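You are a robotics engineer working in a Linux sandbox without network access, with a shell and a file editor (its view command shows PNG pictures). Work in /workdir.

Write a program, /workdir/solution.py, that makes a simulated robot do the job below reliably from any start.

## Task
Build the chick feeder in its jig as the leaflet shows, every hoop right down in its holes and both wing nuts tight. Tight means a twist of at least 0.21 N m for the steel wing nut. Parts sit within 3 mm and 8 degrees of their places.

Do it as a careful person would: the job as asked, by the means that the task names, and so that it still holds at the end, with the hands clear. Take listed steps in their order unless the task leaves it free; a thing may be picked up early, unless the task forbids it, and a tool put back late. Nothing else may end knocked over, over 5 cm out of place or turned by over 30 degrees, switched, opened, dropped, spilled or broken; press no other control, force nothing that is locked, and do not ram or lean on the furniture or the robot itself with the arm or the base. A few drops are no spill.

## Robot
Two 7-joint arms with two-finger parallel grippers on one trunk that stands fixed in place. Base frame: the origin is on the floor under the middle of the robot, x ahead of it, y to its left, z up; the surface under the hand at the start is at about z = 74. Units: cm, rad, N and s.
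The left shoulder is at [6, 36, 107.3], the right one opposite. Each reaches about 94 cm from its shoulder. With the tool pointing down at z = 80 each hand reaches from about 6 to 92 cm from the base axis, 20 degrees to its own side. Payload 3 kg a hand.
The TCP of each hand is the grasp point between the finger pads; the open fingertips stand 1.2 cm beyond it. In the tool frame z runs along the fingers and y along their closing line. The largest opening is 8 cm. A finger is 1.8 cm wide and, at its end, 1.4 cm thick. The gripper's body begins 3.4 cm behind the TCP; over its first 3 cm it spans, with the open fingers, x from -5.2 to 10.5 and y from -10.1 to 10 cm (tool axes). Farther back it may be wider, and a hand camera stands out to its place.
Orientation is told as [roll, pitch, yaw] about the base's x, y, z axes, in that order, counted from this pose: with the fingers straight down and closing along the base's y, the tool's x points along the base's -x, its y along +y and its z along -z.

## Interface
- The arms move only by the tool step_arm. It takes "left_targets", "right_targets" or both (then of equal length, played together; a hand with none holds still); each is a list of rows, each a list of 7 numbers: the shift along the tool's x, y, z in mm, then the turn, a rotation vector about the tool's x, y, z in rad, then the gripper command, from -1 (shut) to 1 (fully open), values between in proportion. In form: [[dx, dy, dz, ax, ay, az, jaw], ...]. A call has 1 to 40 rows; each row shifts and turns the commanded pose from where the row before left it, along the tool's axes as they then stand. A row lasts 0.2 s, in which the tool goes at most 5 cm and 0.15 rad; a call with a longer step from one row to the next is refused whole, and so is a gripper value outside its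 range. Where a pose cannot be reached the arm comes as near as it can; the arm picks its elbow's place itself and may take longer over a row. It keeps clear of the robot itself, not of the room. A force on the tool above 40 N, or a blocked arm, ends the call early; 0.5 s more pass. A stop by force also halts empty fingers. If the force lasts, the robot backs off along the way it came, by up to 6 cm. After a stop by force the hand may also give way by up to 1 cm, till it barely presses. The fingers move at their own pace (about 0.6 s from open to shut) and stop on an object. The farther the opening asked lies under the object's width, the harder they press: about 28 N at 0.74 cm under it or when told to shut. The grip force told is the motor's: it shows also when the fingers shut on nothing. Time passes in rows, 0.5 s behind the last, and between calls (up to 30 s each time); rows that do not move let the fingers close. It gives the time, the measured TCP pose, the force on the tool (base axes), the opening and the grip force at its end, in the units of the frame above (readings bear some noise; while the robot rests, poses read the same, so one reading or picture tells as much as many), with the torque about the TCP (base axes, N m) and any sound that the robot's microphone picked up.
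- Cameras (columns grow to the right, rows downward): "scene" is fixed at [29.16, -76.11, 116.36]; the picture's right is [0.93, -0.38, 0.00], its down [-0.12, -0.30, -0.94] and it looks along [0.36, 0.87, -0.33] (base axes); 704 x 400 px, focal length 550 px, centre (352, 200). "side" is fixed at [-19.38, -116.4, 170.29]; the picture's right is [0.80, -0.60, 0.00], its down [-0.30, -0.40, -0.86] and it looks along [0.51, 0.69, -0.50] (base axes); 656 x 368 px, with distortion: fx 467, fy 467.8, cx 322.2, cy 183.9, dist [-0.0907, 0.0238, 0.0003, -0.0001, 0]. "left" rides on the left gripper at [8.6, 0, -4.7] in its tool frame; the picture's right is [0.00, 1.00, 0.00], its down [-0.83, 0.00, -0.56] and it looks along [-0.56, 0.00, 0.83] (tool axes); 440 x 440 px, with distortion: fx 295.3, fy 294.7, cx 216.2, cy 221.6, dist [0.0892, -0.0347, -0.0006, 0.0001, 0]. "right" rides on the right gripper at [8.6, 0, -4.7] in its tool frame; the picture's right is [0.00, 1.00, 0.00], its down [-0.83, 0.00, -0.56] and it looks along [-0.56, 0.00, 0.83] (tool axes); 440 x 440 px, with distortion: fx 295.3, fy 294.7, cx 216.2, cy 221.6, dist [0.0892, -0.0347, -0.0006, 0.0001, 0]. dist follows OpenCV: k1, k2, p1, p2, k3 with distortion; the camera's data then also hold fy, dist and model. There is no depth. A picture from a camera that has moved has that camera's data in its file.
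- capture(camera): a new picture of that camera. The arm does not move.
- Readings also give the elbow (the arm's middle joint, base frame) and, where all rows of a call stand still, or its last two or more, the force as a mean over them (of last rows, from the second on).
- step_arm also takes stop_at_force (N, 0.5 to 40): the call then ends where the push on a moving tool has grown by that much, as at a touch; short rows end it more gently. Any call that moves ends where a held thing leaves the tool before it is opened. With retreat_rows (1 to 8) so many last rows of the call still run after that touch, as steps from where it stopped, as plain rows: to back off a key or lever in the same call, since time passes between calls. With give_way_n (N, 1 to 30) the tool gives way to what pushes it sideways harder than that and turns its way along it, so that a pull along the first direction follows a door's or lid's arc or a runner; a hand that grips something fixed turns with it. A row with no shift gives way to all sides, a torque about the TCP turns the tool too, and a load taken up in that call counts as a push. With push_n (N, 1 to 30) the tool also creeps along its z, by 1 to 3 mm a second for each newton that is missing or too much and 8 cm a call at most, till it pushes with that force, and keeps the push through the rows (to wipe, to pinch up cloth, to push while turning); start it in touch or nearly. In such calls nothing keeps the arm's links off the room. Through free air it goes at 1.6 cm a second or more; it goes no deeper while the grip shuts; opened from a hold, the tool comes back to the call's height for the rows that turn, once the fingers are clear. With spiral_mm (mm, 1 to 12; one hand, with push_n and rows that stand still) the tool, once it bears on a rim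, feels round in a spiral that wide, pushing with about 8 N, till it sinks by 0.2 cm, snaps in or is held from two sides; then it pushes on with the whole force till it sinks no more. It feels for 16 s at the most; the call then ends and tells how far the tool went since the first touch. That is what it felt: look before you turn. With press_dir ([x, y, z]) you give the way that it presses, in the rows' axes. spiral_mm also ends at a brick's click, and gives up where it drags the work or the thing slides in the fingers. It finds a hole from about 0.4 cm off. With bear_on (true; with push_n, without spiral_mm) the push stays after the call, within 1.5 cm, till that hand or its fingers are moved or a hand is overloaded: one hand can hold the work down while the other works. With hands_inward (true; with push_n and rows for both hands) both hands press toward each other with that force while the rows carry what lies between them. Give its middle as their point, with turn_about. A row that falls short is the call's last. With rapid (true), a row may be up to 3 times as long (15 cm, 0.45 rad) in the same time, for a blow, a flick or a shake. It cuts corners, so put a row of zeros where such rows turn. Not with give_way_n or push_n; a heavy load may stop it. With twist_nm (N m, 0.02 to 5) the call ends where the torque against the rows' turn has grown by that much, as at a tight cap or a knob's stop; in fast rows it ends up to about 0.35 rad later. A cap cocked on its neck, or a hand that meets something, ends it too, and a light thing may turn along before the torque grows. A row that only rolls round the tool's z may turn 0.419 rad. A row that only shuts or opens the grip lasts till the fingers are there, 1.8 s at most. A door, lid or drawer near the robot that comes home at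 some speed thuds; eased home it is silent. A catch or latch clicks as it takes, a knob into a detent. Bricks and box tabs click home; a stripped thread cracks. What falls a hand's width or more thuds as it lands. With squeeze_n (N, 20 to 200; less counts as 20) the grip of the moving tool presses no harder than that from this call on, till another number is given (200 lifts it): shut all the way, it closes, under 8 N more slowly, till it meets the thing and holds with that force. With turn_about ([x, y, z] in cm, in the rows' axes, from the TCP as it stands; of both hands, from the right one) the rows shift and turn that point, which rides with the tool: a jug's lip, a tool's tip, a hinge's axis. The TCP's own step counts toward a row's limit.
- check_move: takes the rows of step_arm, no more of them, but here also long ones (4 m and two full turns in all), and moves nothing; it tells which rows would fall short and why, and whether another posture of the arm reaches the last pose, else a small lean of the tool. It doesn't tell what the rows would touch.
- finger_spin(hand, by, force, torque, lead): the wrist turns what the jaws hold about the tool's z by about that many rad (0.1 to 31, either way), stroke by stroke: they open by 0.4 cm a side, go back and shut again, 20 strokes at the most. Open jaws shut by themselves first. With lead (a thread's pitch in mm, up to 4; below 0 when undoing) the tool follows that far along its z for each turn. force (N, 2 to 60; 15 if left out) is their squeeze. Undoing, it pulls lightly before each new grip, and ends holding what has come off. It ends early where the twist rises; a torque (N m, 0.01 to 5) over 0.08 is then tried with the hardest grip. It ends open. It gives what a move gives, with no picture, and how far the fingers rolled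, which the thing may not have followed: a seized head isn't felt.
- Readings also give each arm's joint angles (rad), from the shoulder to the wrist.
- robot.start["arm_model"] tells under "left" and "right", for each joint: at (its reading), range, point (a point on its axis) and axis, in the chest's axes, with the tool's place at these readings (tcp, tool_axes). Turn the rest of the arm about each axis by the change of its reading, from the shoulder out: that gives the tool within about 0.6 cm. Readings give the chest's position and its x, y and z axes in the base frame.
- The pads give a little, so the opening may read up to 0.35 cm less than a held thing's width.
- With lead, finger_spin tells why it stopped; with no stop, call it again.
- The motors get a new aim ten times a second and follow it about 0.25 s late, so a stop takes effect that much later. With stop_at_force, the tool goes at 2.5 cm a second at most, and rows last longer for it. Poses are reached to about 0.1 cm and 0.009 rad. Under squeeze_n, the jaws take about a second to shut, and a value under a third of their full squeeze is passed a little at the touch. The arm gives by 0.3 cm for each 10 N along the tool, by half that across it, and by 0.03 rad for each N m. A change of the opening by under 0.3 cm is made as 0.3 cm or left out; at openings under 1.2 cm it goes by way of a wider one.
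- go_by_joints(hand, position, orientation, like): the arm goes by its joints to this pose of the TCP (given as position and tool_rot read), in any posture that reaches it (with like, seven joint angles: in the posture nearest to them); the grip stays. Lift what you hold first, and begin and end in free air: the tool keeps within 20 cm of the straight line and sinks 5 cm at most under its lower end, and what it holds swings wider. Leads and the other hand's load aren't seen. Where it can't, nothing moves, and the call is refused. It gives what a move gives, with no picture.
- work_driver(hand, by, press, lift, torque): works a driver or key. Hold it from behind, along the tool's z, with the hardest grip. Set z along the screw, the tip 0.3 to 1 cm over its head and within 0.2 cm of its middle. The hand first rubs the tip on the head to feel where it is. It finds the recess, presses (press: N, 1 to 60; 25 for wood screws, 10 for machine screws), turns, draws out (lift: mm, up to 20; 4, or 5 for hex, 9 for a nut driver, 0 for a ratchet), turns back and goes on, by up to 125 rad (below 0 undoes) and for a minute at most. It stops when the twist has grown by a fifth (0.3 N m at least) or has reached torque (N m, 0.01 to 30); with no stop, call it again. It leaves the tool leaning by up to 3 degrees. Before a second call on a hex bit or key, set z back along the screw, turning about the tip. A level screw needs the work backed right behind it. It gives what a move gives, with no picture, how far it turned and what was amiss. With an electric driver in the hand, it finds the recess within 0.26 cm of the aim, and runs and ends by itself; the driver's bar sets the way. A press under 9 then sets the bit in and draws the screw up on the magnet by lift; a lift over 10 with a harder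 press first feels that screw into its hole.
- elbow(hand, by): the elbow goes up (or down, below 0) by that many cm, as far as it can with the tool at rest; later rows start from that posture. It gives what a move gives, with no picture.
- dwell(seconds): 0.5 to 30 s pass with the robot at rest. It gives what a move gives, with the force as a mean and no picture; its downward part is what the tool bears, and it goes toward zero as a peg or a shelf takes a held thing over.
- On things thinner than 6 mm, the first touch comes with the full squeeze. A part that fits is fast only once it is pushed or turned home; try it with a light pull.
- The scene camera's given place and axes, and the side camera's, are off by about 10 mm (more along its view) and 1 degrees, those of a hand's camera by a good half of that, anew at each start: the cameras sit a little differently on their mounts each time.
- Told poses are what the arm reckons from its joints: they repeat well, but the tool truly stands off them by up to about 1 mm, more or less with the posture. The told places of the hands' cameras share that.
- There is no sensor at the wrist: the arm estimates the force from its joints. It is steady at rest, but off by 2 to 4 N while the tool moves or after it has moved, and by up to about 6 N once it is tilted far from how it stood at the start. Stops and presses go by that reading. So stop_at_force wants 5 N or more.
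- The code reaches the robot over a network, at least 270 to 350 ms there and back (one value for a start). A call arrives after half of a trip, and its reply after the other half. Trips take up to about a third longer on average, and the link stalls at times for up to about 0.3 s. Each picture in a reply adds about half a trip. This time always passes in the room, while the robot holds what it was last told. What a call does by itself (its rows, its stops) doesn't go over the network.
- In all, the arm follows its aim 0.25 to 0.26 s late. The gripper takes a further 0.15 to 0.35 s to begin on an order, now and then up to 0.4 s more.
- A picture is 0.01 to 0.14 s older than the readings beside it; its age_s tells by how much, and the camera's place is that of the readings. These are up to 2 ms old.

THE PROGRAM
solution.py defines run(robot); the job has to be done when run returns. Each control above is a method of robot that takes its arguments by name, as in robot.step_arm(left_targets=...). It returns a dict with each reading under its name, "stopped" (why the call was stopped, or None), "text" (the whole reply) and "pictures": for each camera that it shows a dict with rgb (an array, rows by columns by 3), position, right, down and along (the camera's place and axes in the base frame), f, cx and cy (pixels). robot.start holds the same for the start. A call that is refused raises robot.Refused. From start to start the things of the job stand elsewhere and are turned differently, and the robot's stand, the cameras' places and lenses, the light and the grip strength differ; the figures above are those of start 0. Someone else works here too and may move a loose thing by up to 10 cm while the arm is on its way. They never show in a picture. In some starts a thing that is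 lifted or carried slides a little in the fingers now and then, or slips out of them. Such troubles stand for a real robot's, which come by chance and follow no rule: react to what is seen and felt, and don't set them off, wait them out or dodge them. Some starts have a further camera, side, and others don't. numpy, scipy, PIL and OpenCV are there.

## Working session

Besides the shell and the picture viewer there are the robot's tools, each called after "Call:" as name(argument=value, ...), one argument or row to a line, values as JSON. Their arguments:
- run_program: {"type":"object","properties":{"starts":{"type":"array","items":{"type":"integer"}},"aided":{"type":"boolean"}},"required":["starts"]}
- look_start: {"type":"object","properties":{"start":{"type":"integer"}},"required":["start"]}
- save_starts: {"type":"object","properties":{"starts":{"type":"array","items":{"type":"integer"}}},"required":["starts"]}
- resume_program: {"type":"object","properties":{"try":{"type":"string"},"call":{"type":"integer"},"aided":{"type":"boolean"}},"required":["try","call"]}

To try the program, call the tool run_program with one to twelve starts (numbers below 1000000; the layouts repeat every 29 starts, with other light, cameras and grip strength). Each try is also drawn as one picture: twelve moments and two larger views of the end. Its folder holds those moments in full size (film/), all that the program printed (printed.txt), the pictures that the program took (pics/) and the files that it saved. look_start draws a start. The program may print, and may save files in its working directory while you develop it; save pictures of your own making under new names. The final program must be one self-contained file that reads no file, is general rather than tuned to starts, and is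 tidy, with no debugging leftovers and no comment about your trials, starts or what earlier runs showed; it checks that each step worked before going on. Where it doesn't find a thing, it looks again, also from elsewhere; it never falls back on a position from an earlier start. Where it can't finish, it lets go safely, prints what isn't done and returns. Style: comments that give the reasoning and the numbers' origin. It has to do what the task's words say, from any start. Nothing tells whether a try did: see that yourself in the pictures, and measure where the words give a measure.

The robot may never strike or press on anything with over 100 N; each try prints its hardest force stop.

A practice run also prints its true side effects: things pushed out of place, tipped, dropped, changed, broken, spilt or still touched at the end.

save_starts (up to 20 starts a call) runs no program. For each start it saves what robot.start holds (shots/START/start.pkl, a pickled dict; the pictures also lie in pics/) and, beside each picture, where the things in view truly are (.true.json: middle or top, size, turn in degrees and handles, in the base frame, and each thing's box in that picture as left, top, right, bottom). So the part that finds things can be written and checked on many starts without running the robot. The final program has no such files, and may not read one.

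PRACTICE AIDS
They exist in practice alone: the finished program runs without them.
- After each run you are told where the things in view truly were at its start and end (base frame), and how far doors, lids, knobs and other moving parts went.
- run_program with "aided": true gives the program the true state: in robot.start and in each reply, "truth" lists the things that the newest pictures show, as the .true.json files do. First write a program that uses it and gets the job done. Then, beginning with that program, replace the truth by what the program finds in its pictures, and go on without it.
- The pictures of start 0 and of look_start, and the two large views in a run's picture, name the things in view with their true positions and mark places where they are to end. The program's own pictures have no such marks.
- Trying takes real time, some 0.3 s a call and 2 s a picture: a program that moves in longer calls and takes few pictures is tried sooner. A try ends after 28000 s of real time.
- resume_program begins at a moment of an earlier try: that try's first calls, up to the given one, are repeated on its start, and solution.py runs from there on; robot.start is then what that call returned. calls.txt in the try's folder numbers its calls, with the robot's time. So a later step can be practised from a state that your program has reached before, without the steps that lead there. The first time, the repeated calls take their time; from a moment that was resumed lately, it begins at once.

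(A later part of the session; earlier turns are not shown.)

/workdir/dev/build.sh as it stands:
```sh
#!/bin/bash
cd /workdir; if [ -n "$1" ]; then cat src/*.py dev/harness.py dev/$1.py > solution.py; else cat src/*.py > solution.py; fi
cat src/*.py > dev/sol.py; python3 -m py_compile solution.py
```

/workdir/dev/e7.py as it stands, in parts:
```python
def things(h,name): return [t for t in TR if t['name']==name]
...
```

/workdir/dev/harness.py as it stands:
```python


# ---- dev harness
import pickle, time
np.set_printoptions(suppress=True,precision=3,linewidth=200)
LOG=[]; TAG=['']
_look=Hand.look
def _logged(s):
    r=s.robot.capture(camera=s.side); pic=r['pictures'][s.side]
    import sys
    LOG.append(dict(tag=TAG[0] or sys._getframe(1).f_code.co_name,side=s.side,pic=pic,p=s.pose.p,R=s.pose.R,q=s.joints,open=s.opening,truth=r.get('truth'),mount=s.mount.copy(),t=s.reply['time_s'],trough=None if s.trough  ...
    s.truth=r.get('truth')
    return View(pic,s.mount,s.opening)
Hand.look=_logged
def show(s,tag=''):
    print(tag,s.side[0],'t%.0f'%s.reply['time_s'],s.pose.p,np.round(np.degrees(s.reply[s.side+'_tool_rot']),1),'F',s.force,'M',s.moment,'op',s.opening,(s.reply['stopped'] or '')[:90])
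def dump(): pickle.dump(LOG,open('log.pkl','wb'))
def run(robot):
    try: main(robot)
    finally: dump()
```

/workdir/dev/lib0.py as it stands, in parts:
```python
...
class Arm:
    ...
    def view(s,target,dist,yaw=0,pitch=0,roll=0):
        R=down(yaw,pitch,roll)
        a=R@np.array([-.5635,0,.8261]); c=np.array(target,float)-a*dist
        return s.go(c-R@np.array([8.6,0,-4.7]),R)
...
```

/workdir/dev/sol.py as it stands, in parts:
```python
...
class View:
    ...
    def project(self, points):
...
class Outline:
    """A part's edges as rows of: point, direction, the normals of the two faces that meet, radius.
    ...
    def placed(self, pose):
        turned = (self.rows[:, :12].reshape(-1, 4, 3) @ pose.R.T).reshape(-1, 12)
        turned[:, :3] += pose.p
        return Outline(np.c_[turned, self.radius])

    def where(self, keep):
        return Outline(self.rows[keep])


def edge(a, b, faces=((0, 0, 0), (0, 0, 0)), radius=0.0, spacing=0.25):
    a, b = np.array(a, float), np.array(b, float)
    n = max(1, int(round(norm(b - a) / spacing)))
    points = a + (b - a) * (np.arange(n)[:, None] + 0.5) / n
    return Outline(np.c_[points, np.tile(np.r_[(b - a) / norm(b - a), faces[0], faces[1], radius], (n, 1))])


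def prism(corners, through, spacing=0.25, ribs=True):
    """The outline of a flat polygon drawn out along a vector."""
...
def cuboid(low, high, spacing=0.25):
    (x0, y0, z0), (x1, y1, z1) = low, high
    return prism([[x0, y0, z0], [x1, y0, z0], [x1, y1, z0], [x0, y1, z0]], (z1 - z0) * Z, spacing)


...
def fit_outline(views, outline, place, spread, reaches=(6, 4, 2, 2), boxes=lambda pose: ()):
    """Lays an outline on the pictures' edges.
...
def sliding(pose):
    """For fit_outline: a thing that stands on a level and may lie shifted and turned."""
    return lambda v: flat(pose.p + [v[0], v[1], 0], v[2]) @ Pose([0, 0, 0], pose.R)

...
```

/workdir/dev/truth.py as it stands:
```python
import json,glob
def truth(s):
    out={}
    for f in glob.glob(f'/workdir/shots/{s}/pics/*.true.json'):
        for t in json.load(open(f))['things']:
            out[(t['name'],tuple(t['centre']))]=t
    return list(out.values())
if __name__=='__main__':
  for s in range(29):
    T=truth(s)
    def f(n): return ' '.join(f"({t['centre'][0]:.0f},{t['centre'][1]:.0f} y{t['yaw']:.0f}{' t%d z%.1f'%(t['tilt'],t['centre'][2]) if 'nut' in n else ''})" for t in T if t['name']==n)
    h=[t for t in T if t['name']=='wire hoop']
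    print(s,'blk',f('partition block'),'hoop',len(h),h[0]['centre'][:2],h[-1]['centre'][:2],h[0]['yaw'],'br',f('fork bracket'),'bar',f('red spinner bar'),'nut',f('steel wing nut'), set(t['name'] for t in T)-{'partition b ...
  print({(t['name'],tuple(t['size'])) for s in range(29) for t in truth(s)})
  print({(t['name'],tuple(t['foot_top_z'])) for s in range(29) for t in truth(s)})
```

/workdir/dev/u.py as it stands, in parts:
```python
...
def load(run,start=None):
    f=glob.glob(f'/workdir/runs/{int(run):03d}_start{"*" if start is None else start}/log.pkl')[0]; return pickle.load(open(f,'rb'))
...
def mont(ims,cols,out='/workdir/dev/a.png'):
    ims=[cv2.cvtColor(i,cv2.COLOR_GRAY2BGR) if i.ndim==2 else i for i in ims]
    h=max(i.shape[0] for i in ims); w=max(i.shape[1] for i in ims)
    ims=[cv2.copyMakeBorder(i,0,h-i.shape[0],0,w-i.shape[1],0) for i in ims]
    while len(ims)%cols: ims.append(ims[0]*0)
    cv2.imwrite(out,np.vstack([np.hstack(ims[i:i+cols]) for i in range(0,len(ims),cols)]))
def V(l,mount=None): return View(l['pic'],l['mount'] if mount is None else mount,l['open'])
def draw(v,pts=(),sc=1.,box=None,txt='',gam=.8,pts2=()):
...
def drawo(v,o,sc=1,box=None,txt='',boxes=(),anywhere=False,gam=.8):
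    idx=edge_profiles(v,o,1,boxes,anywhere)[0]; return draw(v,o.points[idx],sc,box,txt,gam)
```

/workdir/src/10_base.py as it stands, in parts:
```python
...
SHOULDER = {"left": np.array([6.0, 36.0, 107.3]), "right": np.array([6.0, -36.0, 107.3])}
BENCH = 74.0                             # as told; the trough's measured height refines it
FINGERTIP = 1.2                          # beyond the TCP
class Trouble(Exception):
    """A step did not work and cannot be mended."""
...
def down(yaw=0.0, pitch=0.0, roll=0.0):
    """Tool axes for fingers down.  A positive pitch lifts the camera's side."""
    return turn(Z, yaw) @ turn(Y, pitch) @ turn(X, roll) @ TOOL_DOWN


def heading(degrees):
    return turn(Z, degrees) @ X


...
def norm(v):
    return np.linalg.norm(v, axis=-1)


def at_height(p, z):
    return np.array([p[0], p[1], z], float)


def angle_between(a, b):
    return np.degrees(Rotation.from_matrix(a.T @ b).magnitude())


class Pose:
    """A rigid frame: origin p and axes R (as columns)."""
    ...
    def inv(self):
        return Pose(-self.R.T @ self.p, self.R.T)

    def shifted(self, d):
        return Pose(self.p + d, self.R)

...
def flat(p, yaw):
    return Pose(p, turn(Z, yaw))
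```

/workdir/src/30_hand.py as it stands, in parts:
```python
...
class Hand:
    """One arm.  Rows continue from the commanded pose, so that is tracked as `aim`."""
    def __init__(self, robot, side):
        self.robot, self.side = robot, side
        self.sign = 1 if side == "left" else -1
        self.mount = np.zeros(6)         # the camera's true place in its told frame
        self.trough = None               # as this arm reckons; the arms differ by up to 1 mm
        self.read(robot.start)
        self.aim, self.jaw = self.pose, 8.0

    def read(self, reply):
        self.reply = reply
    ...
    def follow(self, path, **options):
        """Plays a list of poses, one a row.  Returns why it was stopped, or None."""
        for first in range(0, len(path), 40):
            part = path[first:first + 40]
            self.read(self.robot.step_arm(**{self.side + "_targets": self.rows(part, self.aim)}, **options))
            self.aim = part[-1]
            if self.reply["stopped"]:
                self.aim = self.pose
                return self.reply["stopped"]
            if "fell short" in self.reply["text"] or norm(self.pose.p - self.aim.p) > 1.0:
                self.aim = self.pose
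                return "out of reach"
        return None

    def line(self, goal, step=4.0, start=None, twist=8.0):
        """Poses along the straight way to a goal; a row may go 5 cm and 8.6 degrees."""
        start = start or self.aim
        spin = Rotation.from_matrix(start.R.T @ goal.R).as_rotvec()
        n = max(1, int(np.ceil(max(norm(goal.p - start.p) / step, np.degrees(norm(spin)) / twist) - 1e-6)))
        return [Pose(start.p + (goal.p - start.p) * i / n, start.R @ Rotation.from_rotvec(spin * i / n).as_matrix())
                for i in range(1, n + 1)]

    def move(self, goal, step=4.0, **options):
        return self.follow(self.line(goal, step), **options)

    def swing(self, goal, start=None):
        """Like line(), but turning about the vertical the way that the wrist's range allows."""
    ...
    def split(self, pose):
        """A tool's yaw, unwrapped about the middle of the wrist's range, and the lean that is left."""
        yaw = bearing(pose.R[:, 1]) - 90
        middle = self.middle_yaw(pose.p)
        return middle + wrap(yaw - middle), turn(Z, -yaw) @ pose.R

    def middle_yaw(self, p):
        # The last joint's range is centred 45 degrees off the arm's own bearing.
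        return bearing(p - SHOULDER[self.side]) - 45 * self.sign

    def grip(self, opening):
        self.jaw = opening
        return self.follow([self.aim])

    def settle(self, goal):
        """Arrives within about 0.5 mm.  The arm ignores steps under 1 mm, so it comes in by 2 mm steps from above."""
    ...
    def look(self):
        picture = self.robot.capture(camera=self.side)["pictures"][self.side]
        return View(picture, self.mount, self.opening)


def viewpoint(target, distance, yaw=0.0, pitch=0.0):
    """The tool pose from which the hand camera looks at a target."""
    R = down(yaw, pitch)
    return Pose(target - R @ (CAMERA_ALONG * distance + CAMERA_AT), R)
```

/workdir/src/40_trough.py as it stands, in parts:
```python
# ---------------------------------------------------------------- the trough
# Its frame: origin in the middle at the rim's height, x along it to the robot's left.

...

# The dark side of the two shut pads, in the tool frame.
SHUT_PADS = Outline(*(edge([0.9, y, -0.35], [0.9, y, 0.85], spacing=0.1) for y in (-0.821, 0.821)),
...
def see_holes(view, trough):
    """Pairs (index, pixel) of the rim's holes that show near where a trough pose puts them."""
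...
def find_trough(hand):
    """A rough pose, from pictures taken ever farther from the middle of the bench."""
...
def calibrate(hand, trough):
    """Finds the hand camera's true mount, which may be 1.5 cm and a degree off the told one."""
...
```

View /workdir/dev/a.png

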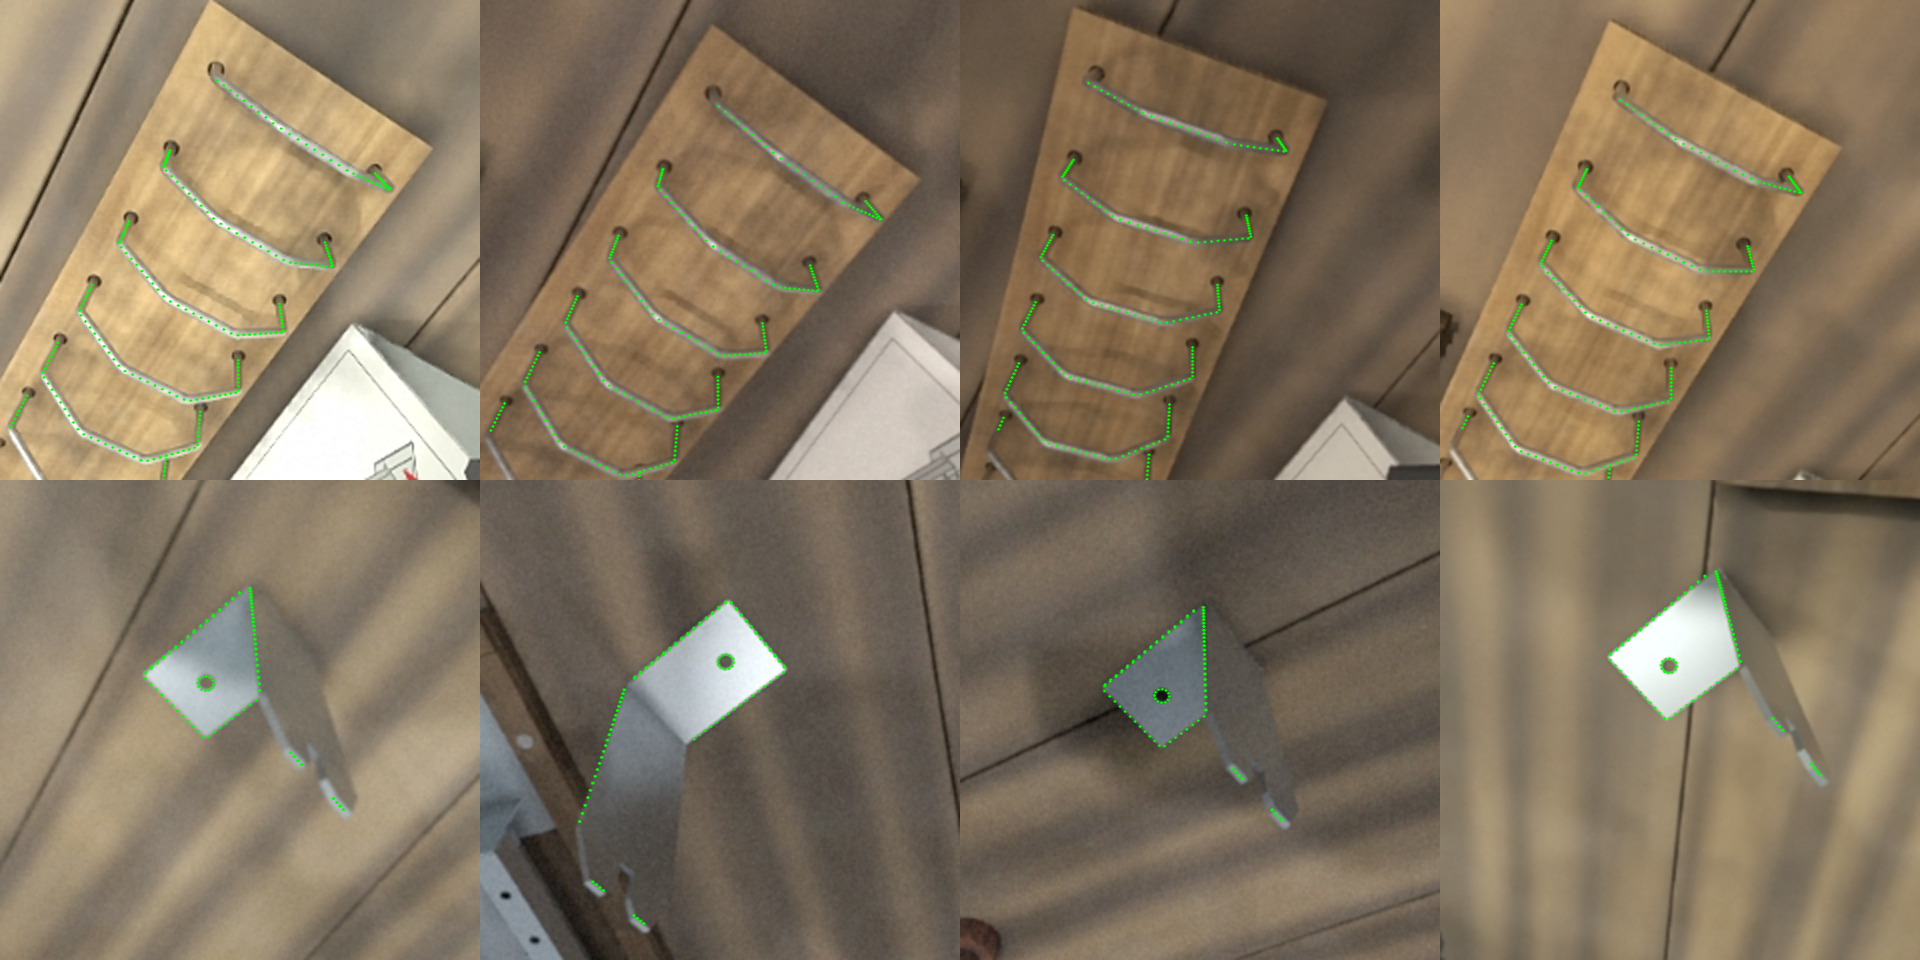

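```bash
cd /workdir/dev && cat > t.py <<'E'
from u import *
L=pickle.load(open('/workdir/runs/005_start2/log.pkl','rb'))
x=np.load('x5.npy'); print(x[6:])
for i in (19,20,21,22,23): print(i,L[i]['side'],L[i]['cam'],L[i]['p'],L[i]['R'].round(2).tolist())
mont([L[i]['pic']['rgb'][::-1,::-1,::-1] for i in (19,20,21,23)],4)
E
python3 t.py; grep -n "hand" e2.py e3.py | head
```

```text
[ 0.284  0.08  -0.65   0.009 -0.005  0.005]
19 right right [ 54.99 -12.07 100.  ] [[-0.0, -1.0, 0.0], [-0.64, 0.01, 0.77], [-0.77, 0.0, -0.64]]
20 right right [ 54.99 -12.07 100.  ] [[-0.0, -1.0, 0.0], [-0.64, 0.01, 0.77], [-0.77, 0.0, -0.64]]
21 right right [ 54.99 -12.07 100.  ] [[-0.0, -1.0, 0.0], [-0.64, 0.01, 0.77], [-0.77, 0.0, -0.64]]
22 left left [ 55.    22.01 100.12] [[0.89, -0.46, 0.0], [-0.46, -0.89, 0.0], [0.0, -0.0, -1.0]]
23 right right [ 54.99 -12.07 100.  ] [[-0.0, -1.0, 0.0], [-0.64, 0.01, 0.77], [-0.77, 0.0, -0.64]]
e2.py:31:    # the other hand
e2.py:33:    L.go([55,22,100],down(0,0)); A.snap('hand'); LOG[-1]['other']=(L.p,L.R)
e2.py:34:    L.go([55,22,100],down(90,0)); A.snap('hand'); LOG[-1]['other']=(L.p,L.R)
e2.py:35:    L.go([55,22,100],down(-90,0)); A.snap('hand'); LOG[-1]['other']=(L.p,L.R)
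e2.py:36:    L.grip(0); L.snap('shut'); L.show(); A.snap('hand'); LOG[-1]['other']=(L.p,L.R)
```

View /workdir/dev/a.png

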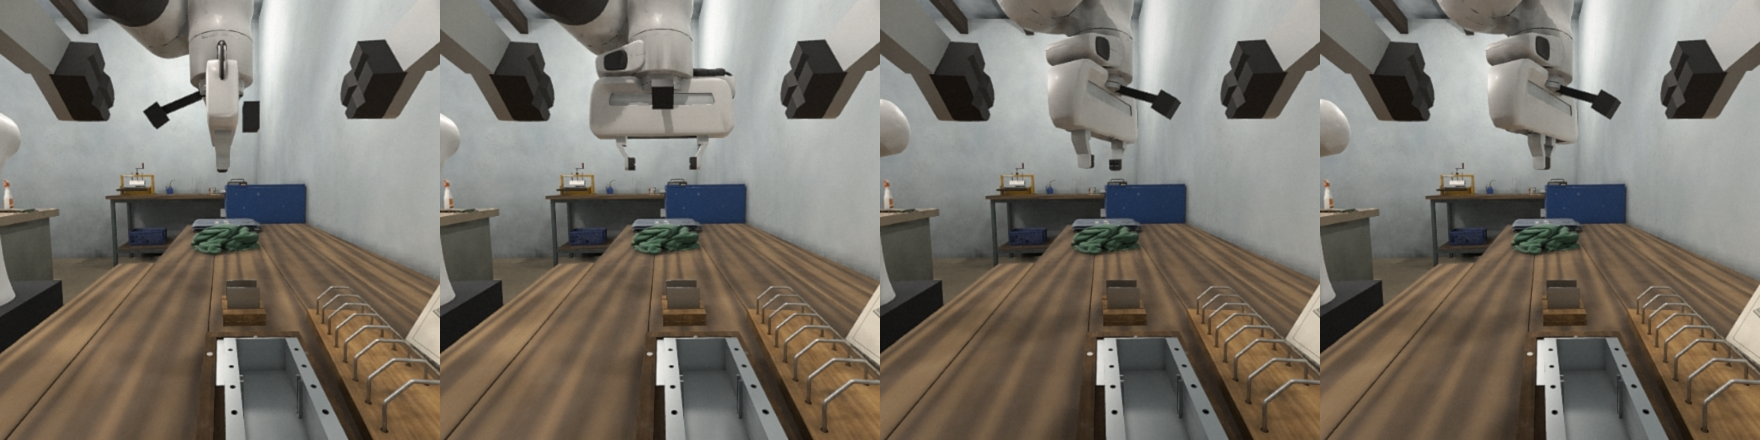

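```bash
cd /workdir
cat > src/35_parts.py <<'E'

# ----------------------------------------------------------------- the parts

class Part:
    """A shape: its outline for the cameras, and boxes (low, high) and their surface points for planning."""

    def __init__(self, outline, boxes, opaque=True):
        self.outline, self.opaque = outline, opaque
        self.boxes = np.array(boxes, float)
        clouds = []
        for low, high in self.boxes:
            axes = [np.linspace(a, b, int(np.ceil((b - a) / 0.7)) + 1) for a, b in zip(low, high)]
            grid = np.stack(np.meshgrid(*axes), -1).reshape(-1, 3)
            clouds.append(grid[((grid == low) | (grid == high)).any(1)])
        self.cloud = np.vstack(clouds)

    def solids(self, pose):
        return [(pose, low, high) for low, high in self.boxes] if self.opaque else []


def solid(*boxes):
    return Part(Outline(*(cuboid(low, high) for low, high in boxes)), boxes)


def ring(centre, radius, faces, pieces=12):
    corners = [centre + radius * heading(360 * i / pieces) for i in range(pieces + 1)]
    return Outline(*(edge(a, b, faces((a + b) / 2 - centre)) for a, b in zip(corners, corners[1:])))


# Partition: origin in the middle of its top edge, x along that edge.
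PARTITION_HEIGHT = 4.8
PARTITION = solid(([-2.7, -0.08, -PARTITION_HEIGHT], [2.7, 0.08, 0]))
# Its block: origin on the bench, x across the two slots.
BLOCK = solid(([-4, -3.5, 0], [4, 3.5, 2]))
BLOCK_PLACES = [flat([x, 0, 5.6], 90) for x in (-2, 2)]

# Hoop: origin on the wire's axis in the middle of its flat top, x toward a leg.
HOOP_LEG, HOOP_DROP = 3.45, 5.6
HOOP_BENDS = [[-HOOP_LEG, 0, -HOOP_DROP], [-HOOP_LEG, 0, -1.98], [-1.33, 0, 0],
              [1.33, 0, 0], [HOOP_LEG, 0, -1.98], [HOOP_LEG, 0, -HOOP_DROP]]
HOOP_WIRE = Outline(*(edge(a, b, radius=0.15) for a, b in zip(HOOP_BENDS, HOOP_BENDS[1:])))
HOOP = Part(HOOP_WIRE, [(p - 0.15, p + 0.15) for p in HOOP_WIRE.points[::4]], opaque=False)
# Their rack: origin on the bench, x along the row.
RACK = solid(([-13, -4.75, 0], [13, 4.75, 1.8]))
RACK_PLACES = [flat([(i - 3.5) * 3.2, 0, 6.2], 90) for i in range(8)]

# Bracket: origin under its hole, x away from the upright.
UPRIGHT, SLOT_BOTTOM, BRACKET_HEIGHT = -4.17, 10.9, 12.4
FORK = [[2, 0.2], [2, 11], [1.15, BRACKET_HEIGHT], [0.5, BRACKET_HEIGHT], [0.28, 11.9], [0.28, SLOT_BOTTOM]]
BRACKET = Part(Outline(prism([[UPRIGHT - 0.1, k * y, z] for k in (1, -1) for y, z in FORK[::k]], 0.2 * X, ribs=False),
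                       cuboid([UPRIGHT - 0.1, -2, 0], [1.83, 2, 0.2]), ring(0.2 * Z, 0.35, lambda out: (Z, Z))),
               [([UPRIGHT - 0.1, -2, 0], [1.83, 2, 0.2]), ([UPRIGHT - 0.1, -2, 0], [UPRIGHT + 0.1, 2, SLOT_BOTTOM]),
                ([UPRIGHT - 0.1, -1.5, SLOT_BOTTOM], [UPRIGHT + 0.1, -0.4, BRACKET_HEIGHT]),
                ([UPRIGHT - 0.1, 0.4, SLOT_BOTTOM], [UPRIGHT + 0.1, 1.5, BRACKET_HEIGHT])])

# Bar: origin in its middle, x along it.
BAR_HALF, PIN_RADIUS = 0.85, 0.2
BAR = Part(Outline(cuboid([-12, -BAR_HALF, -BAR_HALF], [12, BAR_HALF, BAR_HALF], 0.3),
                   *(edge([12.1 * k, 0, 0], [13.3 * k, 0, 0], radius=PIN_RADIUS) for k in (-1, 1))),
           [([-12, -BAR_HALF, -BAR_HALF], [12, BAR_HALF, BAR_HALF]), ([-13.4, -0.1, -0.1], [13.4, 0.1, 0.1])])

# Leaflet: an A3 sheet that leans back; origin in the middle of its lower edge, x along it, z up the sheet.
LEAFLET_LEAN = 27.0
LEAFLET = Part(Outline(edge([-21, 0, 0], [21, 0, 0], spacing=0.6),
                       *(edge([x, 0, 0], [x, 0, 20], spacing=0.6) for x in (-21, 21))),
               [([-21, 0, 0], [21, 0.2, 29.7])])

# Trough in its jig: origin in the middle at the rim's height, x along it to the robot's left.
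RIM = 5.35                               # above the bench
FLOOR, END_PLATE, STUD_TOP = -3.95, -3.9, -2.2
GUIDE, STUD = 5.6, 16.53
HOLE_PITCH, HOLE_SPAN, HOLE_DIAMETER = 2.8, 6.9, 0.45
HOLES = np.array([[(i - 3.5) * HOLE_PITCH, side * HOLE_SPAN / 2, 0] for i in range(8) for side in (-1, 1)])
TROUGH = solid(([-12.2, -4.1, FLOOR], [12.2, -2.8, 0]), ([-12.2, 2.8, FLOOR], [12.2, 4.1, 0]),
               ([-12.2, -4.1, FLOOR], [-12.05, 4.1, 0]), ([12.05, -4.1, FLOOR], [12.2, 4.1, 0]),
               ([-20.6, -6.5, -RIM], [20.6, 6.5, -4.0]),
               ([-20.6, -6.5, -RIM], [20.6, -5.1, -3.15]), ([-20.6, 5.1, -RIM], [20.6, 6.5, -3.15]),
               ([-20.6, -6.5, -RIM], [-19.1, 6.5, -3.15]), ([19.1, -6.5, -RIM], [20.6, 6.5, -3.15]))


def hand_boxes(opening):
    """The hand in its tool frame: boxes, and the room that each should keep around it."""
    half = opening / 2
    boxes = [([-0.9, half, -0.6], [0.9, half + 1.4, FINGERTIP], 0.12),
             ([-1.1, half + 0.1, -3.4], [1.1, half + 2.5, -0.6], 0.15)]
    boxes += [([x0, -y1, z0], [x1, -y0, z1], room) for (x0, y0, z0), (x1, y1, z1), room in boxes]
    boxes += [([-2.2, -10.2, -6], [2.2, 10.2, -3.4], 0.5), ([-3.0, -10.2, -11], [3.0, 10.2, -6], 0.5),   # body
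              ([-5.2, -2.2, -8.7], [-2.8, 2.2, -4.4], 0.4),                                              # box on its back
              ([8.2, -1.5, -7], [10.3, 1.5, -3.7], 0.4), ([2, -1.5, -10], [11.3, 1.5, -5.2], 0.4),       # camera, stalk
              ([-4.5, -8, -17], [8, 8, -11], 0.6), ([-8, -8, -28], [8, 8, -17], 1.0)]                    # wrist
    return [np.array(column, float) for column in zip(*boxes)]


def box_corners(low, high):
    pick = np.array(list(itertools.product((False, True), repeat=3)))
    return np.where(pick, high[:, None], low[:, None])


def box_gaps(points, low, high):
    """For each box, its distance from the nearest of some points; negative if one is inside."""
    if not len(points):
        return np.full(len(low), np.inf)
    out = np.maximum(low[:, None] - points, points - high[:, None])
    return (norm(np.maximum(out, 0)) + np.minimum(out.max(2), 0)).min(1)

E
python3 - <<'E'
s=open('src/40_trough.py').read()
a=s.index('# Its frame: origin'); b=s.index('# The dark side of the two')
s=s[:a]+'\n'+s[b:]
s=s.replace('# ---------------------------------------------------------------- the trough','# ------------------------------------------------ calibrating on the trough')
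s+='''
def locate_trough(view, trough):
    """The trough's pose from the holes in one close picture, or None.  It has 2 mm of play in its jig."""
    for _ in range(2):
        seen = see_holes(view, trough)
        if len(seen) < 5:
            return None
        index, pixels = [i for i, _ in seen], [uv for _, uv in seen]
        place = lambda v, start=trough: flat(start.p + v[:3], start.yaw + v[3])
        # A tenth of a pixel, a hole's accuracy, weighs as much as 2 mm, 0.5 mm of height or half a degree.
        errors = lambda v: np.r_[(view.project(place(v)(HOLES[index])) - pixels).ravel(), v / [2, 2, 0.5, 5]]
        fit = least_squares(errors, np.zeros(4), loss="cauchy", f_scale=0.4)
        trough = place(fit.x)
    return trough if np.median(np.abs(fit.fun[:-4])) < 0.5 else None

'''
open('src/40_trough.py','w').write(s)
s=open('src/30_hand.py').read()
s=s.replace('''    def grip(self, opening):''','''    def slack(self, pose):
        """How far the arm stays short of its full stretch, or the wrist of its stop (a cm for 5 degrees)."""
        # From the arm's model: the last joint sits 21 cm behind the TCP and 8.8 cm off the wrist,
        # and the wrist is at most 71.9 cm from the shoulder.
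        x, y, z = pose.inv()(SHOULDER[self.side])
        stretch = 71.9 - np.hypot(np.hypot(x, y) - 8.8, z + 21)
        return min(stretch, (160 - abs(self.split(pose)[0] - self.middle_yaw(pose.p))) / 5)

    def press(self, goal, force, step=0.1):
        """Goes slowly to a goal and stops at a touch.  At 0.5 cm/s the arm's lag adds some 6 N."""
        return self.follow(self.line(goal, step), stop_at_force=force)

    def grip(self, opening):''')
s=s.replace("        self.aim, self.jaw = self.pose, 8.0\n","        self.aim, self.jaw = self.pose, 8.0\n        self.held, self.hold = None, None   # a thing, and its pose in the tool frame\n")
s=s.replace('''"fell short" in self.reply["text"] or ''','')
open('src/30_hand.py','w').write(s)
E
cat > src/50_bench.py <<'E'

# ------------------------------------------- the bench, and moving about over it

class Thing:
    def __init__(self, name, part, pose):
        self.name, self.part, self.pose = name, part, pose
        self.seat = None                 # its pose on the trough, once it is built in


class Bench:
    """What stands where, and the two hands that work among it."""

    def __init__(self, robot):
        self.robot = robot
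        self.left, self.right = self.hands = Hand(robot, "left"), Hand(robot, "right")
        self.things, self.height = [], BENCH

    def add(self, name, part, pose):
        self.things.append(Thing(name, part, pose))
        return self.things[-1]

    def other(self, hand):
        return self.left if hand is self.right else self.right

    def standing(self, without=()):
        return [t for t in self.things if t.pose is not None and t not in without
                and all(t is not hand.held for hand in self.hands)]

    def cloud(self, without=()):
        return np.vstack([np.zeros((0, 3))] + [t.pose(t.part.cloud) for t in self.standing(without)])

    def blockers(self, without=()):
        """Boxes that hide what lies behind them."""
        return [box for t in self.standing(without) for box in t.part.solids(t.pose)]

    def room(self, poses, opening, cloud, load=None):
        """The least room, beyond what it needs, around the hand and its load (part, hold) at some poses."""
        low, high, needed = hand_boxes(opening)
        corners, least = box_corners(low, high), 3.0
        for pose in poses:
            points = pose.inv()(cloud)
            near = (np.abs(points - [2, 0, -13]) < [14, 14, 18]).all(1)
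            gaps = np.minimum(box_gaps(points[near], low, high), pose(corners)[..., 2].min(1) - self.height)
            # The fingers work close to things on purpose, so a millimetre counts for more there.
            least = min(least, ((gaps - needed) * np.where(needed < 0.2, 4, 1)).min())
            if load:
                part, hold = load
                bounds = part.cloud.min(0)[None], part.cloud.max(0)[None]
                least = min(least, box_gaps((pose @ hold).inv()(cloud), *bounds)[0] - 0.3)
        return least

    def travel(self, hand, goal, without=(), wanted=1.0):
        """Takes a hand to a goal: up, across and down, no higher than it has to."""
        self.make_way(hand, goal)
        cloud, load = self.cloud(without), hand.held and (hand.held.part, hand.hold)
        opening = max(hand.jaw, hand.opening)
        # Where the ends themselves are cramped, the way need not be roomier than they are.
        wanted = min(wanted, self.room([hand.aim, goal], opening, cloud, load) - 0.05)
        best = (-np.inf, None)
        for back, rise in itertools.product((0, 6, 14), (0, 3, 7, 12, 18)):
            level = max(hand.aim.p[2], goal.p[2]) + rise
            ends = [Pose(at_height(end.p, level) - back * X * (end.p[0] > 62), end.R) for end in (hand.aim, goal)]
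            if back == rise == 0 and self.room(hand.swing(goal), opening, cloud, load) > 2:
                ends = [hand.aim, goal]
            path = hand.line(ends[0]) + hand.swing(ends[1], ends[0]) + hand.line(goal, start=ends[1])
            halves = [hand.line(b, 2.0, a) for a, b in zip([hand.aim] + path, path)]
            merit = min(self.room(sum(halves, []), opening, cloud, load) - wanted,
                        min(map(hand.slack, path)) - min(1.0, hand.slack(goal), hand.slack(hand.aim)) + 0.3)
            if merit > best[0]:
                best = (merit, path)
            if merit >= 0:
                break
        if best[0] < -0.5 - max(wanted, 0):
            raise Trouble(f"there is no free way for the {hand.side} hand")
        return hand.follow([pose for before, pose in zip([hand.aim] + best[1], best[1])
                            if norm(pose.p - before.p) + angle_between(pose.R, before.R) > 1e-3] or [goal])

    def parking(self, hand):
        return Pose([40, 42 * hand.sign, self.height + 30], down())

    def park(self, hand):
        if norm(hand.aim.p - self.parking(hand).p) > 1:
            self.travel(hand, self.parking(hand))

    def make_way(self, hand, goal):
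        """Sends the other hand off if it is near this one's way."""
        other = self.other(hand)
        way = np.linspace(hand.aim.p, goal.p, 12)
        beyond = (way[:, 1].max() - other.aim.p[1]) if hand is self.right else (other.aim.p[1] - way[:, 1].min())
        if not other.held and (beyond > -8 or norm((way - other.aim.p)[:, :2]).min() < 24):
            if norm(goal.p - self.parking(hand).p) > 1:
                self.park(other)

E
cat > dev/e8.py <<'E'
def setup(robot):
    B=Bench(robot); T=None
    for h in (B.right,B.left): h.move(Pose(at_height(h.aim.p,max(h.aim.p[2],100)),h.aim.R))
    for h in (B.right,B.left):
        o=B.other(h); o.follow(o.swing(B.parking(o)))
        if T is None: T=find_trough(h)
        calibrate(h,T); T=h.trough
    B.trough=B.add('trough',TROUGH,T)
    return B
def tru(robot,name):
    TR=robot.start['truth']; TR=TR['things'] if isinstance(TR,dict) else TR
    return [t for t in TR if t['name']==name]
def main(robot):
    B=setup(robot); L,R=B.left,B.right
    L.jaw=3; L.follow(L.swing(Pose([55,16,98],down(-180)))); R.jaw=8
    for yaw in (-90,-180,-135):
        L.follow(L.swing(Pose([55,16,98],down(yaw)))); R.follow(R.swing(viewpoint(np.array([55,16,104]),32,90 if yaw!=-135 else 90,-45))); TAG[0]='hand'; R.look(); LOG[-1]['other']=(L.pose.p,L.pose.R)
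    TAG[0]=''
    B.park(R)
    h=sorted(tru(robot,'wire hoop'),key=lambda t:-t['centre'][1])
    for k in (0,1):
        t=h[k]; P=flat(at_height(t['centre'],80.2),t['yaw']+90)
        g=P@Pose([0,0,0.35],down()); L.jaw=1.4
        vs=[]
        for d in ([0,6,6],[0,0,6]): L.follow(L.swing(g.shifted(d))); vs.append(L.look())
        P,s=fit_outline(vs,HOOP_WIRE.where(HOOP_WIRE.points[:,2]>-4.2),sliding(P),[.3,.3,2]); print(P.p,P.yaw,s)
        g=P@Pose([0,0,0.35+.4*k],down())
        L.move(g.shifted(Z)); L.settle(g); show(L,'at'); L.grip(0); show(L,'grip'); L.look()
        L.move(g.shifted(1.6*Z),.3); show(L,'lift');L.move(g.shifted(7*Z)); L.look()
        hold=g.inv()@P
        T=L.trough; tgt=T@flat([9.8-2.8*k,0,HOOP_DROP+.6],-90)
        L.follow(L.swing((tgt@hold.inv()).shifted(Z))); v=L.look(); T=locate_trough(v,T); print(T.p-L.trough.p,T.yaw-L.trough.yaw)
        tgt=T@flat([9.8-2.8*k,0,HOOP_DROP+.6],-90); L.settle(tgt@hold.inv()); TAG[0]='hover'; L.look(); LOG[-1]['part']=((L.pose@hold).p,(L.pose@hold).R)
        R.follow(R.swing(viewpoint(tgt.p-3*Z,25,50,-21))); R.look(); TAG[0]=''
        g=tgt@hold.inv()
        for d in (1.0,1.6,2.2,2.8,3.4,4.0,4.5):
            st=L.press(g.shifted(-d*Z),8); show(L,'d%.1f'%d)
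            if st: break
        L.look(); R.look(); L.grip(1.4); L.move(L.aim.shifted(5*Z)); L.look(); R.look()
        print([t for t in R.truth if t['name']=='wire hoop' and t['centre'][0]<68])
E
dev/build.sh e8
```

```text
(no output)
```

Call:
run_program(
  starts=[5],
  aided=true,
)

```text
start 5: the program ran to its end; ended at 166 s after 109 calls; force stops 0; side effects: none; picture: runs/012_start5/film.png
truly, at the start (base frame, cm): trough partition middle [56.9, 28.3, 77.2], turned -123.0 degrees; trough partition middle [54.7, 24.9, 77.2], turned -123.0 degrees; wire hoop middle [75.7, 20.4, 77.5], turned -95.0 degrees; wire hoop middle [75.4, 17.2, 77.5], turned -95.0 degrees; wire hoop middle [75.2, 14.0, 77.5], turned -95.0 degrees; wire hoop middle [74.9, 10.8, 77.5], turned -95.0 degrees; wire hoop middle [74.6, 7.6, 77.5], turned -95.0 degrees; wire hoop middle [74.4, 4.5, 77.5], turned -95.0 degrees; wire hoop middle [74.1, 1.2, 77.5], turned -95.0 degrees; wire hoop middle [73.9, -1.9, 77.5], turned -95.0 degrees; fork bracket middle [45.0, -21.7, 80.2], turned -158.0 degrees; fork bracket middle [52.6, -46.6, 80.2], turned -77.0 degrees; red spinner bar middle [78.2, -24.4, 74.8], turned -90.0 degrees; steel wing nut middle [71.5, -22.7, 74.7], turned -70.0 degrees; steel wing nut middle [72.8, -16.4, 74.7], turned -134.0 degrees; partition block middle [55.8, 26.6, 75.0], turned -123.0 degrees
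truly, at the end (base frame, cm): trough partition middle [56.9, 28.3, 77.2], turned -123.0 degrees; trough partition middle [54.7, 24.9, 77.2], turned -123.0 degrees; wire hoop middle [58.9, 2.9, 80.9], turned -90.0 degrees; wire hoop middle [58.5, 0.0, 79.6], turned 81.0 degrees; wire hoop middle [75.2, 14.0, 77.5], turned -95.0 degrees; wire hoop middle [74.9, 10.8, 77.5], turned -95.0 degrees; wire hoop middle [74.6, 7.6, 77.5], turned -95.0 degrees; wire hoop middle [74.4, 4.5, 77.5], turned -95.0 degrees; wire hoop middle [74.1, 1.2, 77.5], turned -95.0 degrees; wire hoop middle [73.9, -1.9, 77.5], turned -95.0 degrees; fork bracket middle [45.0, -21.7, 80.2], turned -158.0 degrees; fork bracket middle [52.6, -46.6, 80.2], turned -77.0 degrees; red spinner bar middle [78.2, -24.4, 74.8], turned -90.0 degrees; steel wing nut middle [71.5, -22.7, 74.7], turned -70.0 degrees; steel wing nut middle [72.8, -16.4, 74.7], turned -134.0 degrees; feeder trough middle [59.0, -7.0, 77.3], turned -90.0 degrees
[75.564 20.45  80.2  ] -4.830151530443728 0.8583134307224364
at l t91 [75.62 20.56 80.57] [ 0.   0.  -4.8] F [ 0.5  0.8 -0.5] M [-0.21  0.05 -0.02] op 1.41 
grip l t92 [75.62 20.56 80.58] [ 0.   0.  -4.8] F [ 0.6  0.7 -0.3] M [-0.21  0.01 -0.01] op 0.19 
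lift l t95 [75.5  20.44 82.08] [-0.1  0.  -4.7] F [0.9 2.4 1.5] M [-0.52  0.17 -0.18] op 0.19 
[-0.055  0.002 -0.027] 0.009792639960579663
d1.0 l t109 [58.97  2.82 84.91] [-0.1  0.   0.1] F [-2.3  2.7  0.8] M [-0.37 -0.2  -0.05] op 0.19 
d1.6 l t111 [58.9   2.84 84.3 ] [-0.1  0.   0.1] F [-1.5  1.5  1.5] M [-0.36 -0.13 -0.07] op 0.19 
d2.2 l t113 [58.89  2.79 83.96] [-0.1  0.   0.1] F [-2.1  0.9  4.4] M [-0.19  0.04 -0.02] op 0.19 
d2.8 l t115 [58.9   2.78 83.97] [-0.1  0.   0.1] F [-0.7  2.3  1.1] M [-0.41 -0.02 -0.05] op 0.19 stopped in row 5 (left hand): the force on the tool changed by as much as was asked; the c
[{'name': 'wire hoop', 'centre': [58.9, 2.5, 80.9], 'size': [0.4, 7.4, 5.8], 'yaw': -90.0, 'tilt': 8, 'foot_top_z': [78.0, 83.8]}]
[75.415 17.071 80.2  ] -4.947622511035422 0.8818167392900176
at l t130 [75.45 17.12 80.84] [ 0.1  0.1 -4.9] F [0.2 2.3 1.9] M [-0.47  0.09 -0.03] op 1.38 
grip l t132 [75.45 17.11 80.87] [ 0.1  0.1 -4.9] F [0.3 2.3 2.1] M [-0.47  0.09 -0.01] op 0.19 
lift l t134 [75.38 17.05 82.63] [-0.1 -0.4 -4.9] F [-0.8  2.8  2. ] M [-0.33 -0.06 -0.13] op 0.19 
[-0.03  -0.023 -0.079] -0.05747557332935571
d1.0 l t149 [58.96 -0.14 85.24] [-0.3  0.   0.1] F [1.3 1.8 4.3] M [-0.27  0.16  0.07] op 0.19 
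d1.6 l t151 [58.98 -0.1  84.74] [-0.3  0.   0.1] F [1.2 1.4 3.7] M [-0.25  0.15 -0.04] op 0.19 
d2.2 l t153 [58.96 -0.08 84.16] [-0.3  0.   0.1] F [-0.6  0.7  2.8] M [-0.14  0.13 -0.04] op 0.19 
d2.8 l t155 [58.99 -0.05 83.49] [-0.3  0.   0.1] F [-0.1  1.1  2.2] M [-0.24 -0.03 -0.05] op 0.19 
d3.4 l t157 [58.98 -0.1  82.9 ] [-0.3  0.   0.1] F [-0.9  0.5  2.8] M [-0.25 -0.1  -0.12] op 0.19 
d4.0 l t159 [58.96 -0.11 82.29] [-0.3  0.   0.1] F [-0.8  1.4  2.8] M [-0.15 -0.03 -0.02] op 0.19 
d4.5 l t161 [58.95 -0.13 81.92] [-0.2  0.   0.1] F [0.3 0.4 4.2] M [-0.05  0.05  0.05] op 0.19 
[{'name': 'wire hoop', 'centre': [58.9, 2.9, 80.9], 'size': [0.4, 7.4, 5.8], 'yaw': -90.0, 'tilt': 1, 'foot_top_z': [78.0, 83.8]}, {'name': 'wire hoop', 'centre': [58.5, 0.0, 79.6], 'size': [0.4, 7.4, 5.8], 'yaw': 81.0, 'tilt': 90, 'foot_top_z': [79.4, 79.7]}]
```

```bash
cd /workdir/dev && cat > t.py <<'E'
from u import *
L=load(12,5); print([(i,l['tag'],l['side'][0]) for i,l in enumerate(L)][15:])
ims=[]
for i,l in enumerate(L):
    if l['tag']=='hand':
        v=V(l); P=Pose(*l['other']); lo,hi,_=hand_boxes(3); ims.append(drawo(v,Outline(*[cuboid(a,b,.5) for a,b in zip(lo,hi)]).placed(P),1.5,(80,60,373,353),anywhere=True)[::-1,::-1].copy())
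for i in (21,23,24,25,26,34,35,36,37):
    l=L[i]; v=V(l); ims.append(draw(v,sc=1.5,box=(74,60,367,353),txt=f"{i} {l['tag']}"))
mont(ims,4)
E
python3 t.py
```

```text
[(15, 'hand', 'r'), (16, 'hand', 'r'), (17, 'hand', 'r'), (18, 'main', 'l'), (19, 'main', 'l'), (20, 'main', 'l'), (21, 'main', 'l'), (22, 'main', 'l'), (23, 'hover', 'l'), (24, 'hover', 'r'), (25, 'main', 'l'), (26, 'main', 'r'), (27, 'main', 'l'), (28, 'main', 'r'), (29, 'main', 'l'), (30, 'main', 'l'), (31, 'main', 'l'), (32, 'main', 'l'), (33, 'main', 'l'), (34, 'hover', 'l'), (35, 'hover', 'r'), (36, 'main', 'l'), (37, 'main', 'r'), (38, 'main', 'l'), (39, 'main', 'r')]
```

View /workdir/dev/a.png

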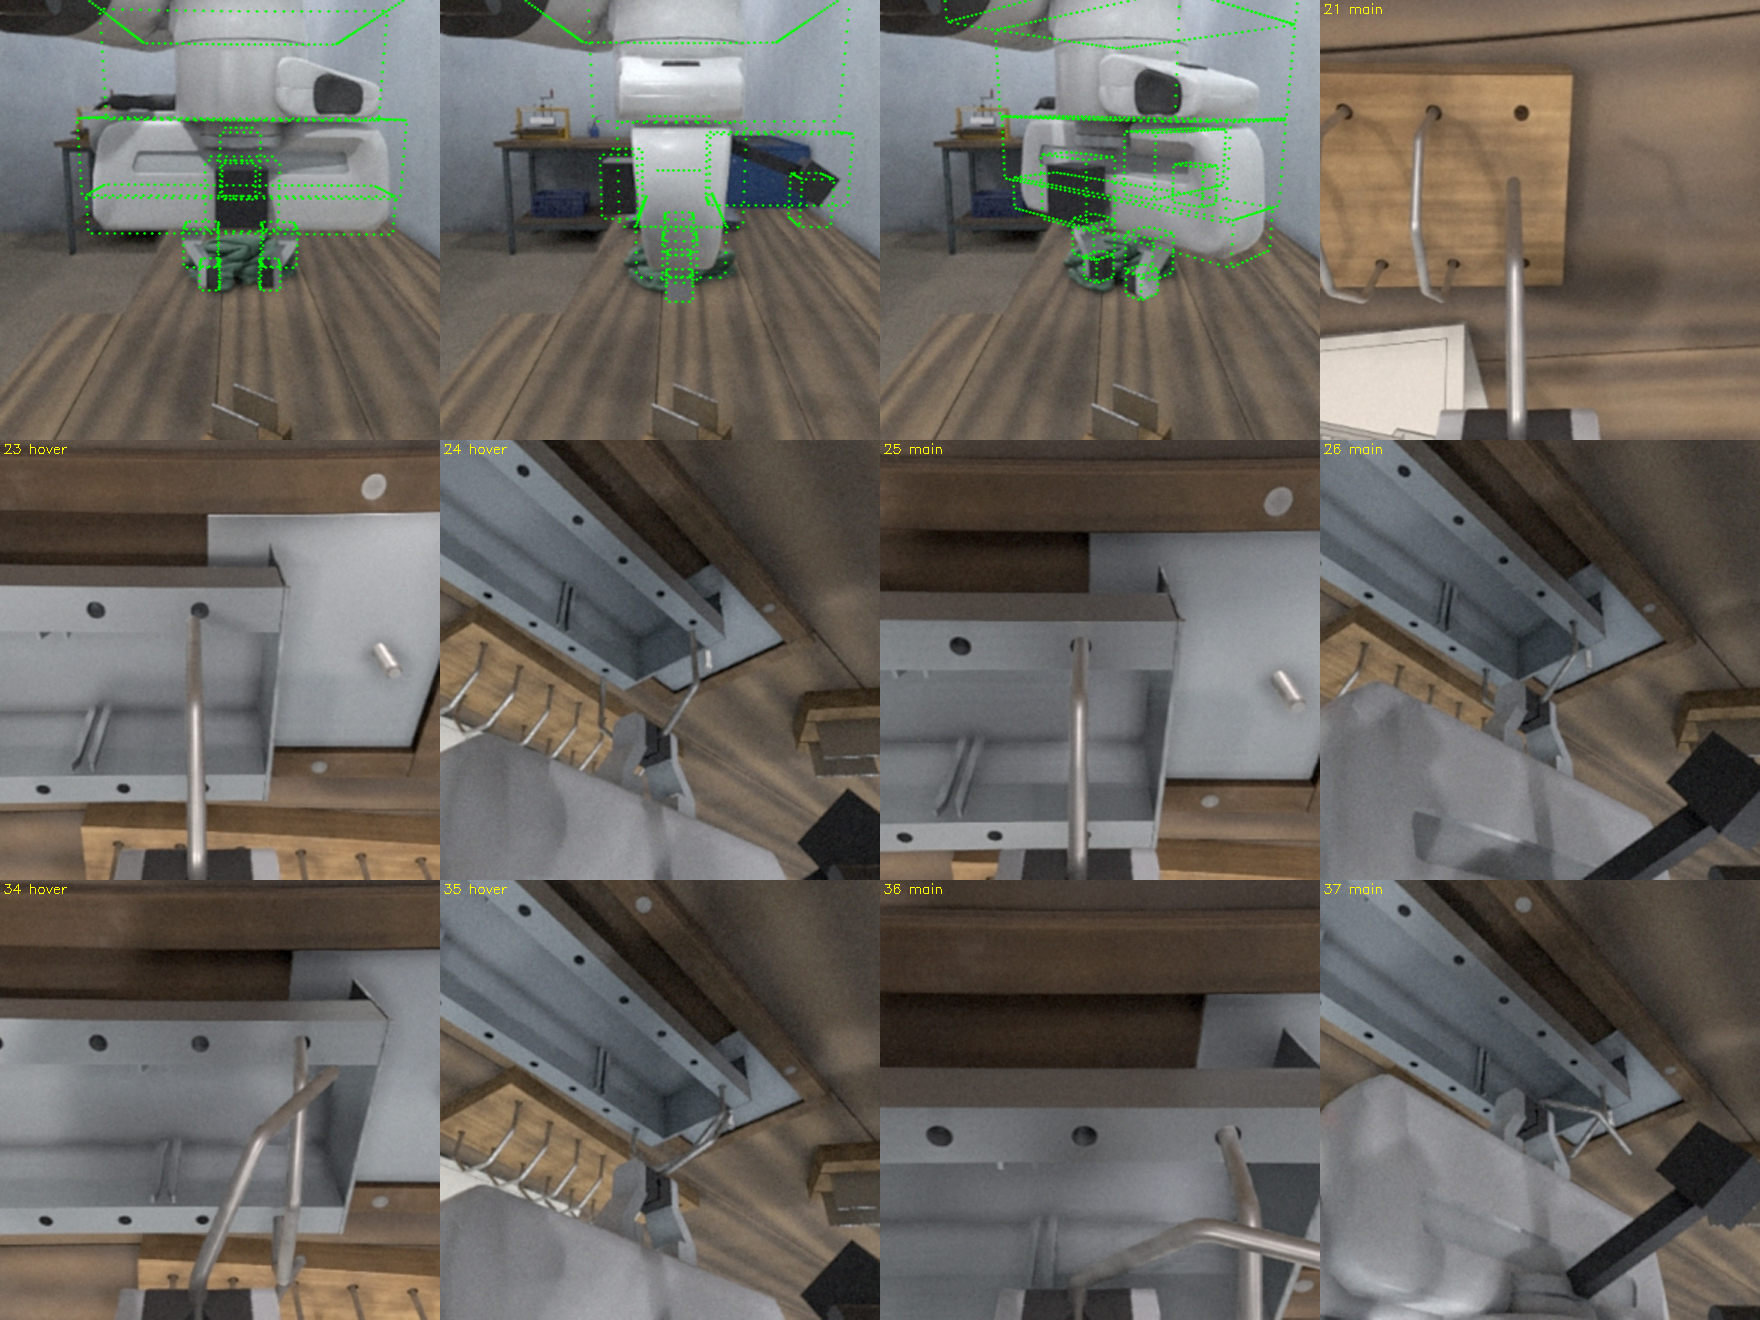

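```bash
cd /workdir
cat > dev/e9.py <<'E'
def main(robot):
    B=Bench(robot); L=B.left
    B.right.follow(B.right.swing(B.parking(B.right)))
    for p in ([60,0,92],[76,20,92]):
        g=Pose(p,down()); L.follow(L.swing(g.shifted(Z)))
        def err(g): return np.r_[(L.pose.p-g.p)*100,np.degrees(Rotation.from_matrix(L.pose.R@g.R.T).as_rotvec())*100].round().astype(int).tolist()
        for name,step,opt in (('1',1,{}),('.25',.25,{}),('.12',.125,{}),('.12f',.125,dict(stop_at_force=10)),('.05',.05,{})):
            out=[]
            for d in ([0,0,0],[0,0,0],[.05,0,0],[0,.05,0]):
                L.move(g.shifted(np.array(d)+Z)); L.move(g.shifted(d),step,**opt); out.append(err(g.shifted(d)))
            print(name,*out)
        for step in (.125,.25):
            L.move(g.shifted(Z)); out=[]
            for k in range(1,8): q=g.shifted((1-k*.25)*Z); L.move(q,step); out.append(err(q)[:3])
            print('seq',step,*out)
        out=[]
        for k in range(3): L.follow([q]*3); out.append(err(q)[:3])
        print('wait',*out)
        out=[]
        for k in range(1,7): r=q.shifted([.05*k,0,0]); L.move(r); out.append(err(r)[:3])
        print('latx',*out)
E
dev/build.sh e9
```

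```text
(no output)
```

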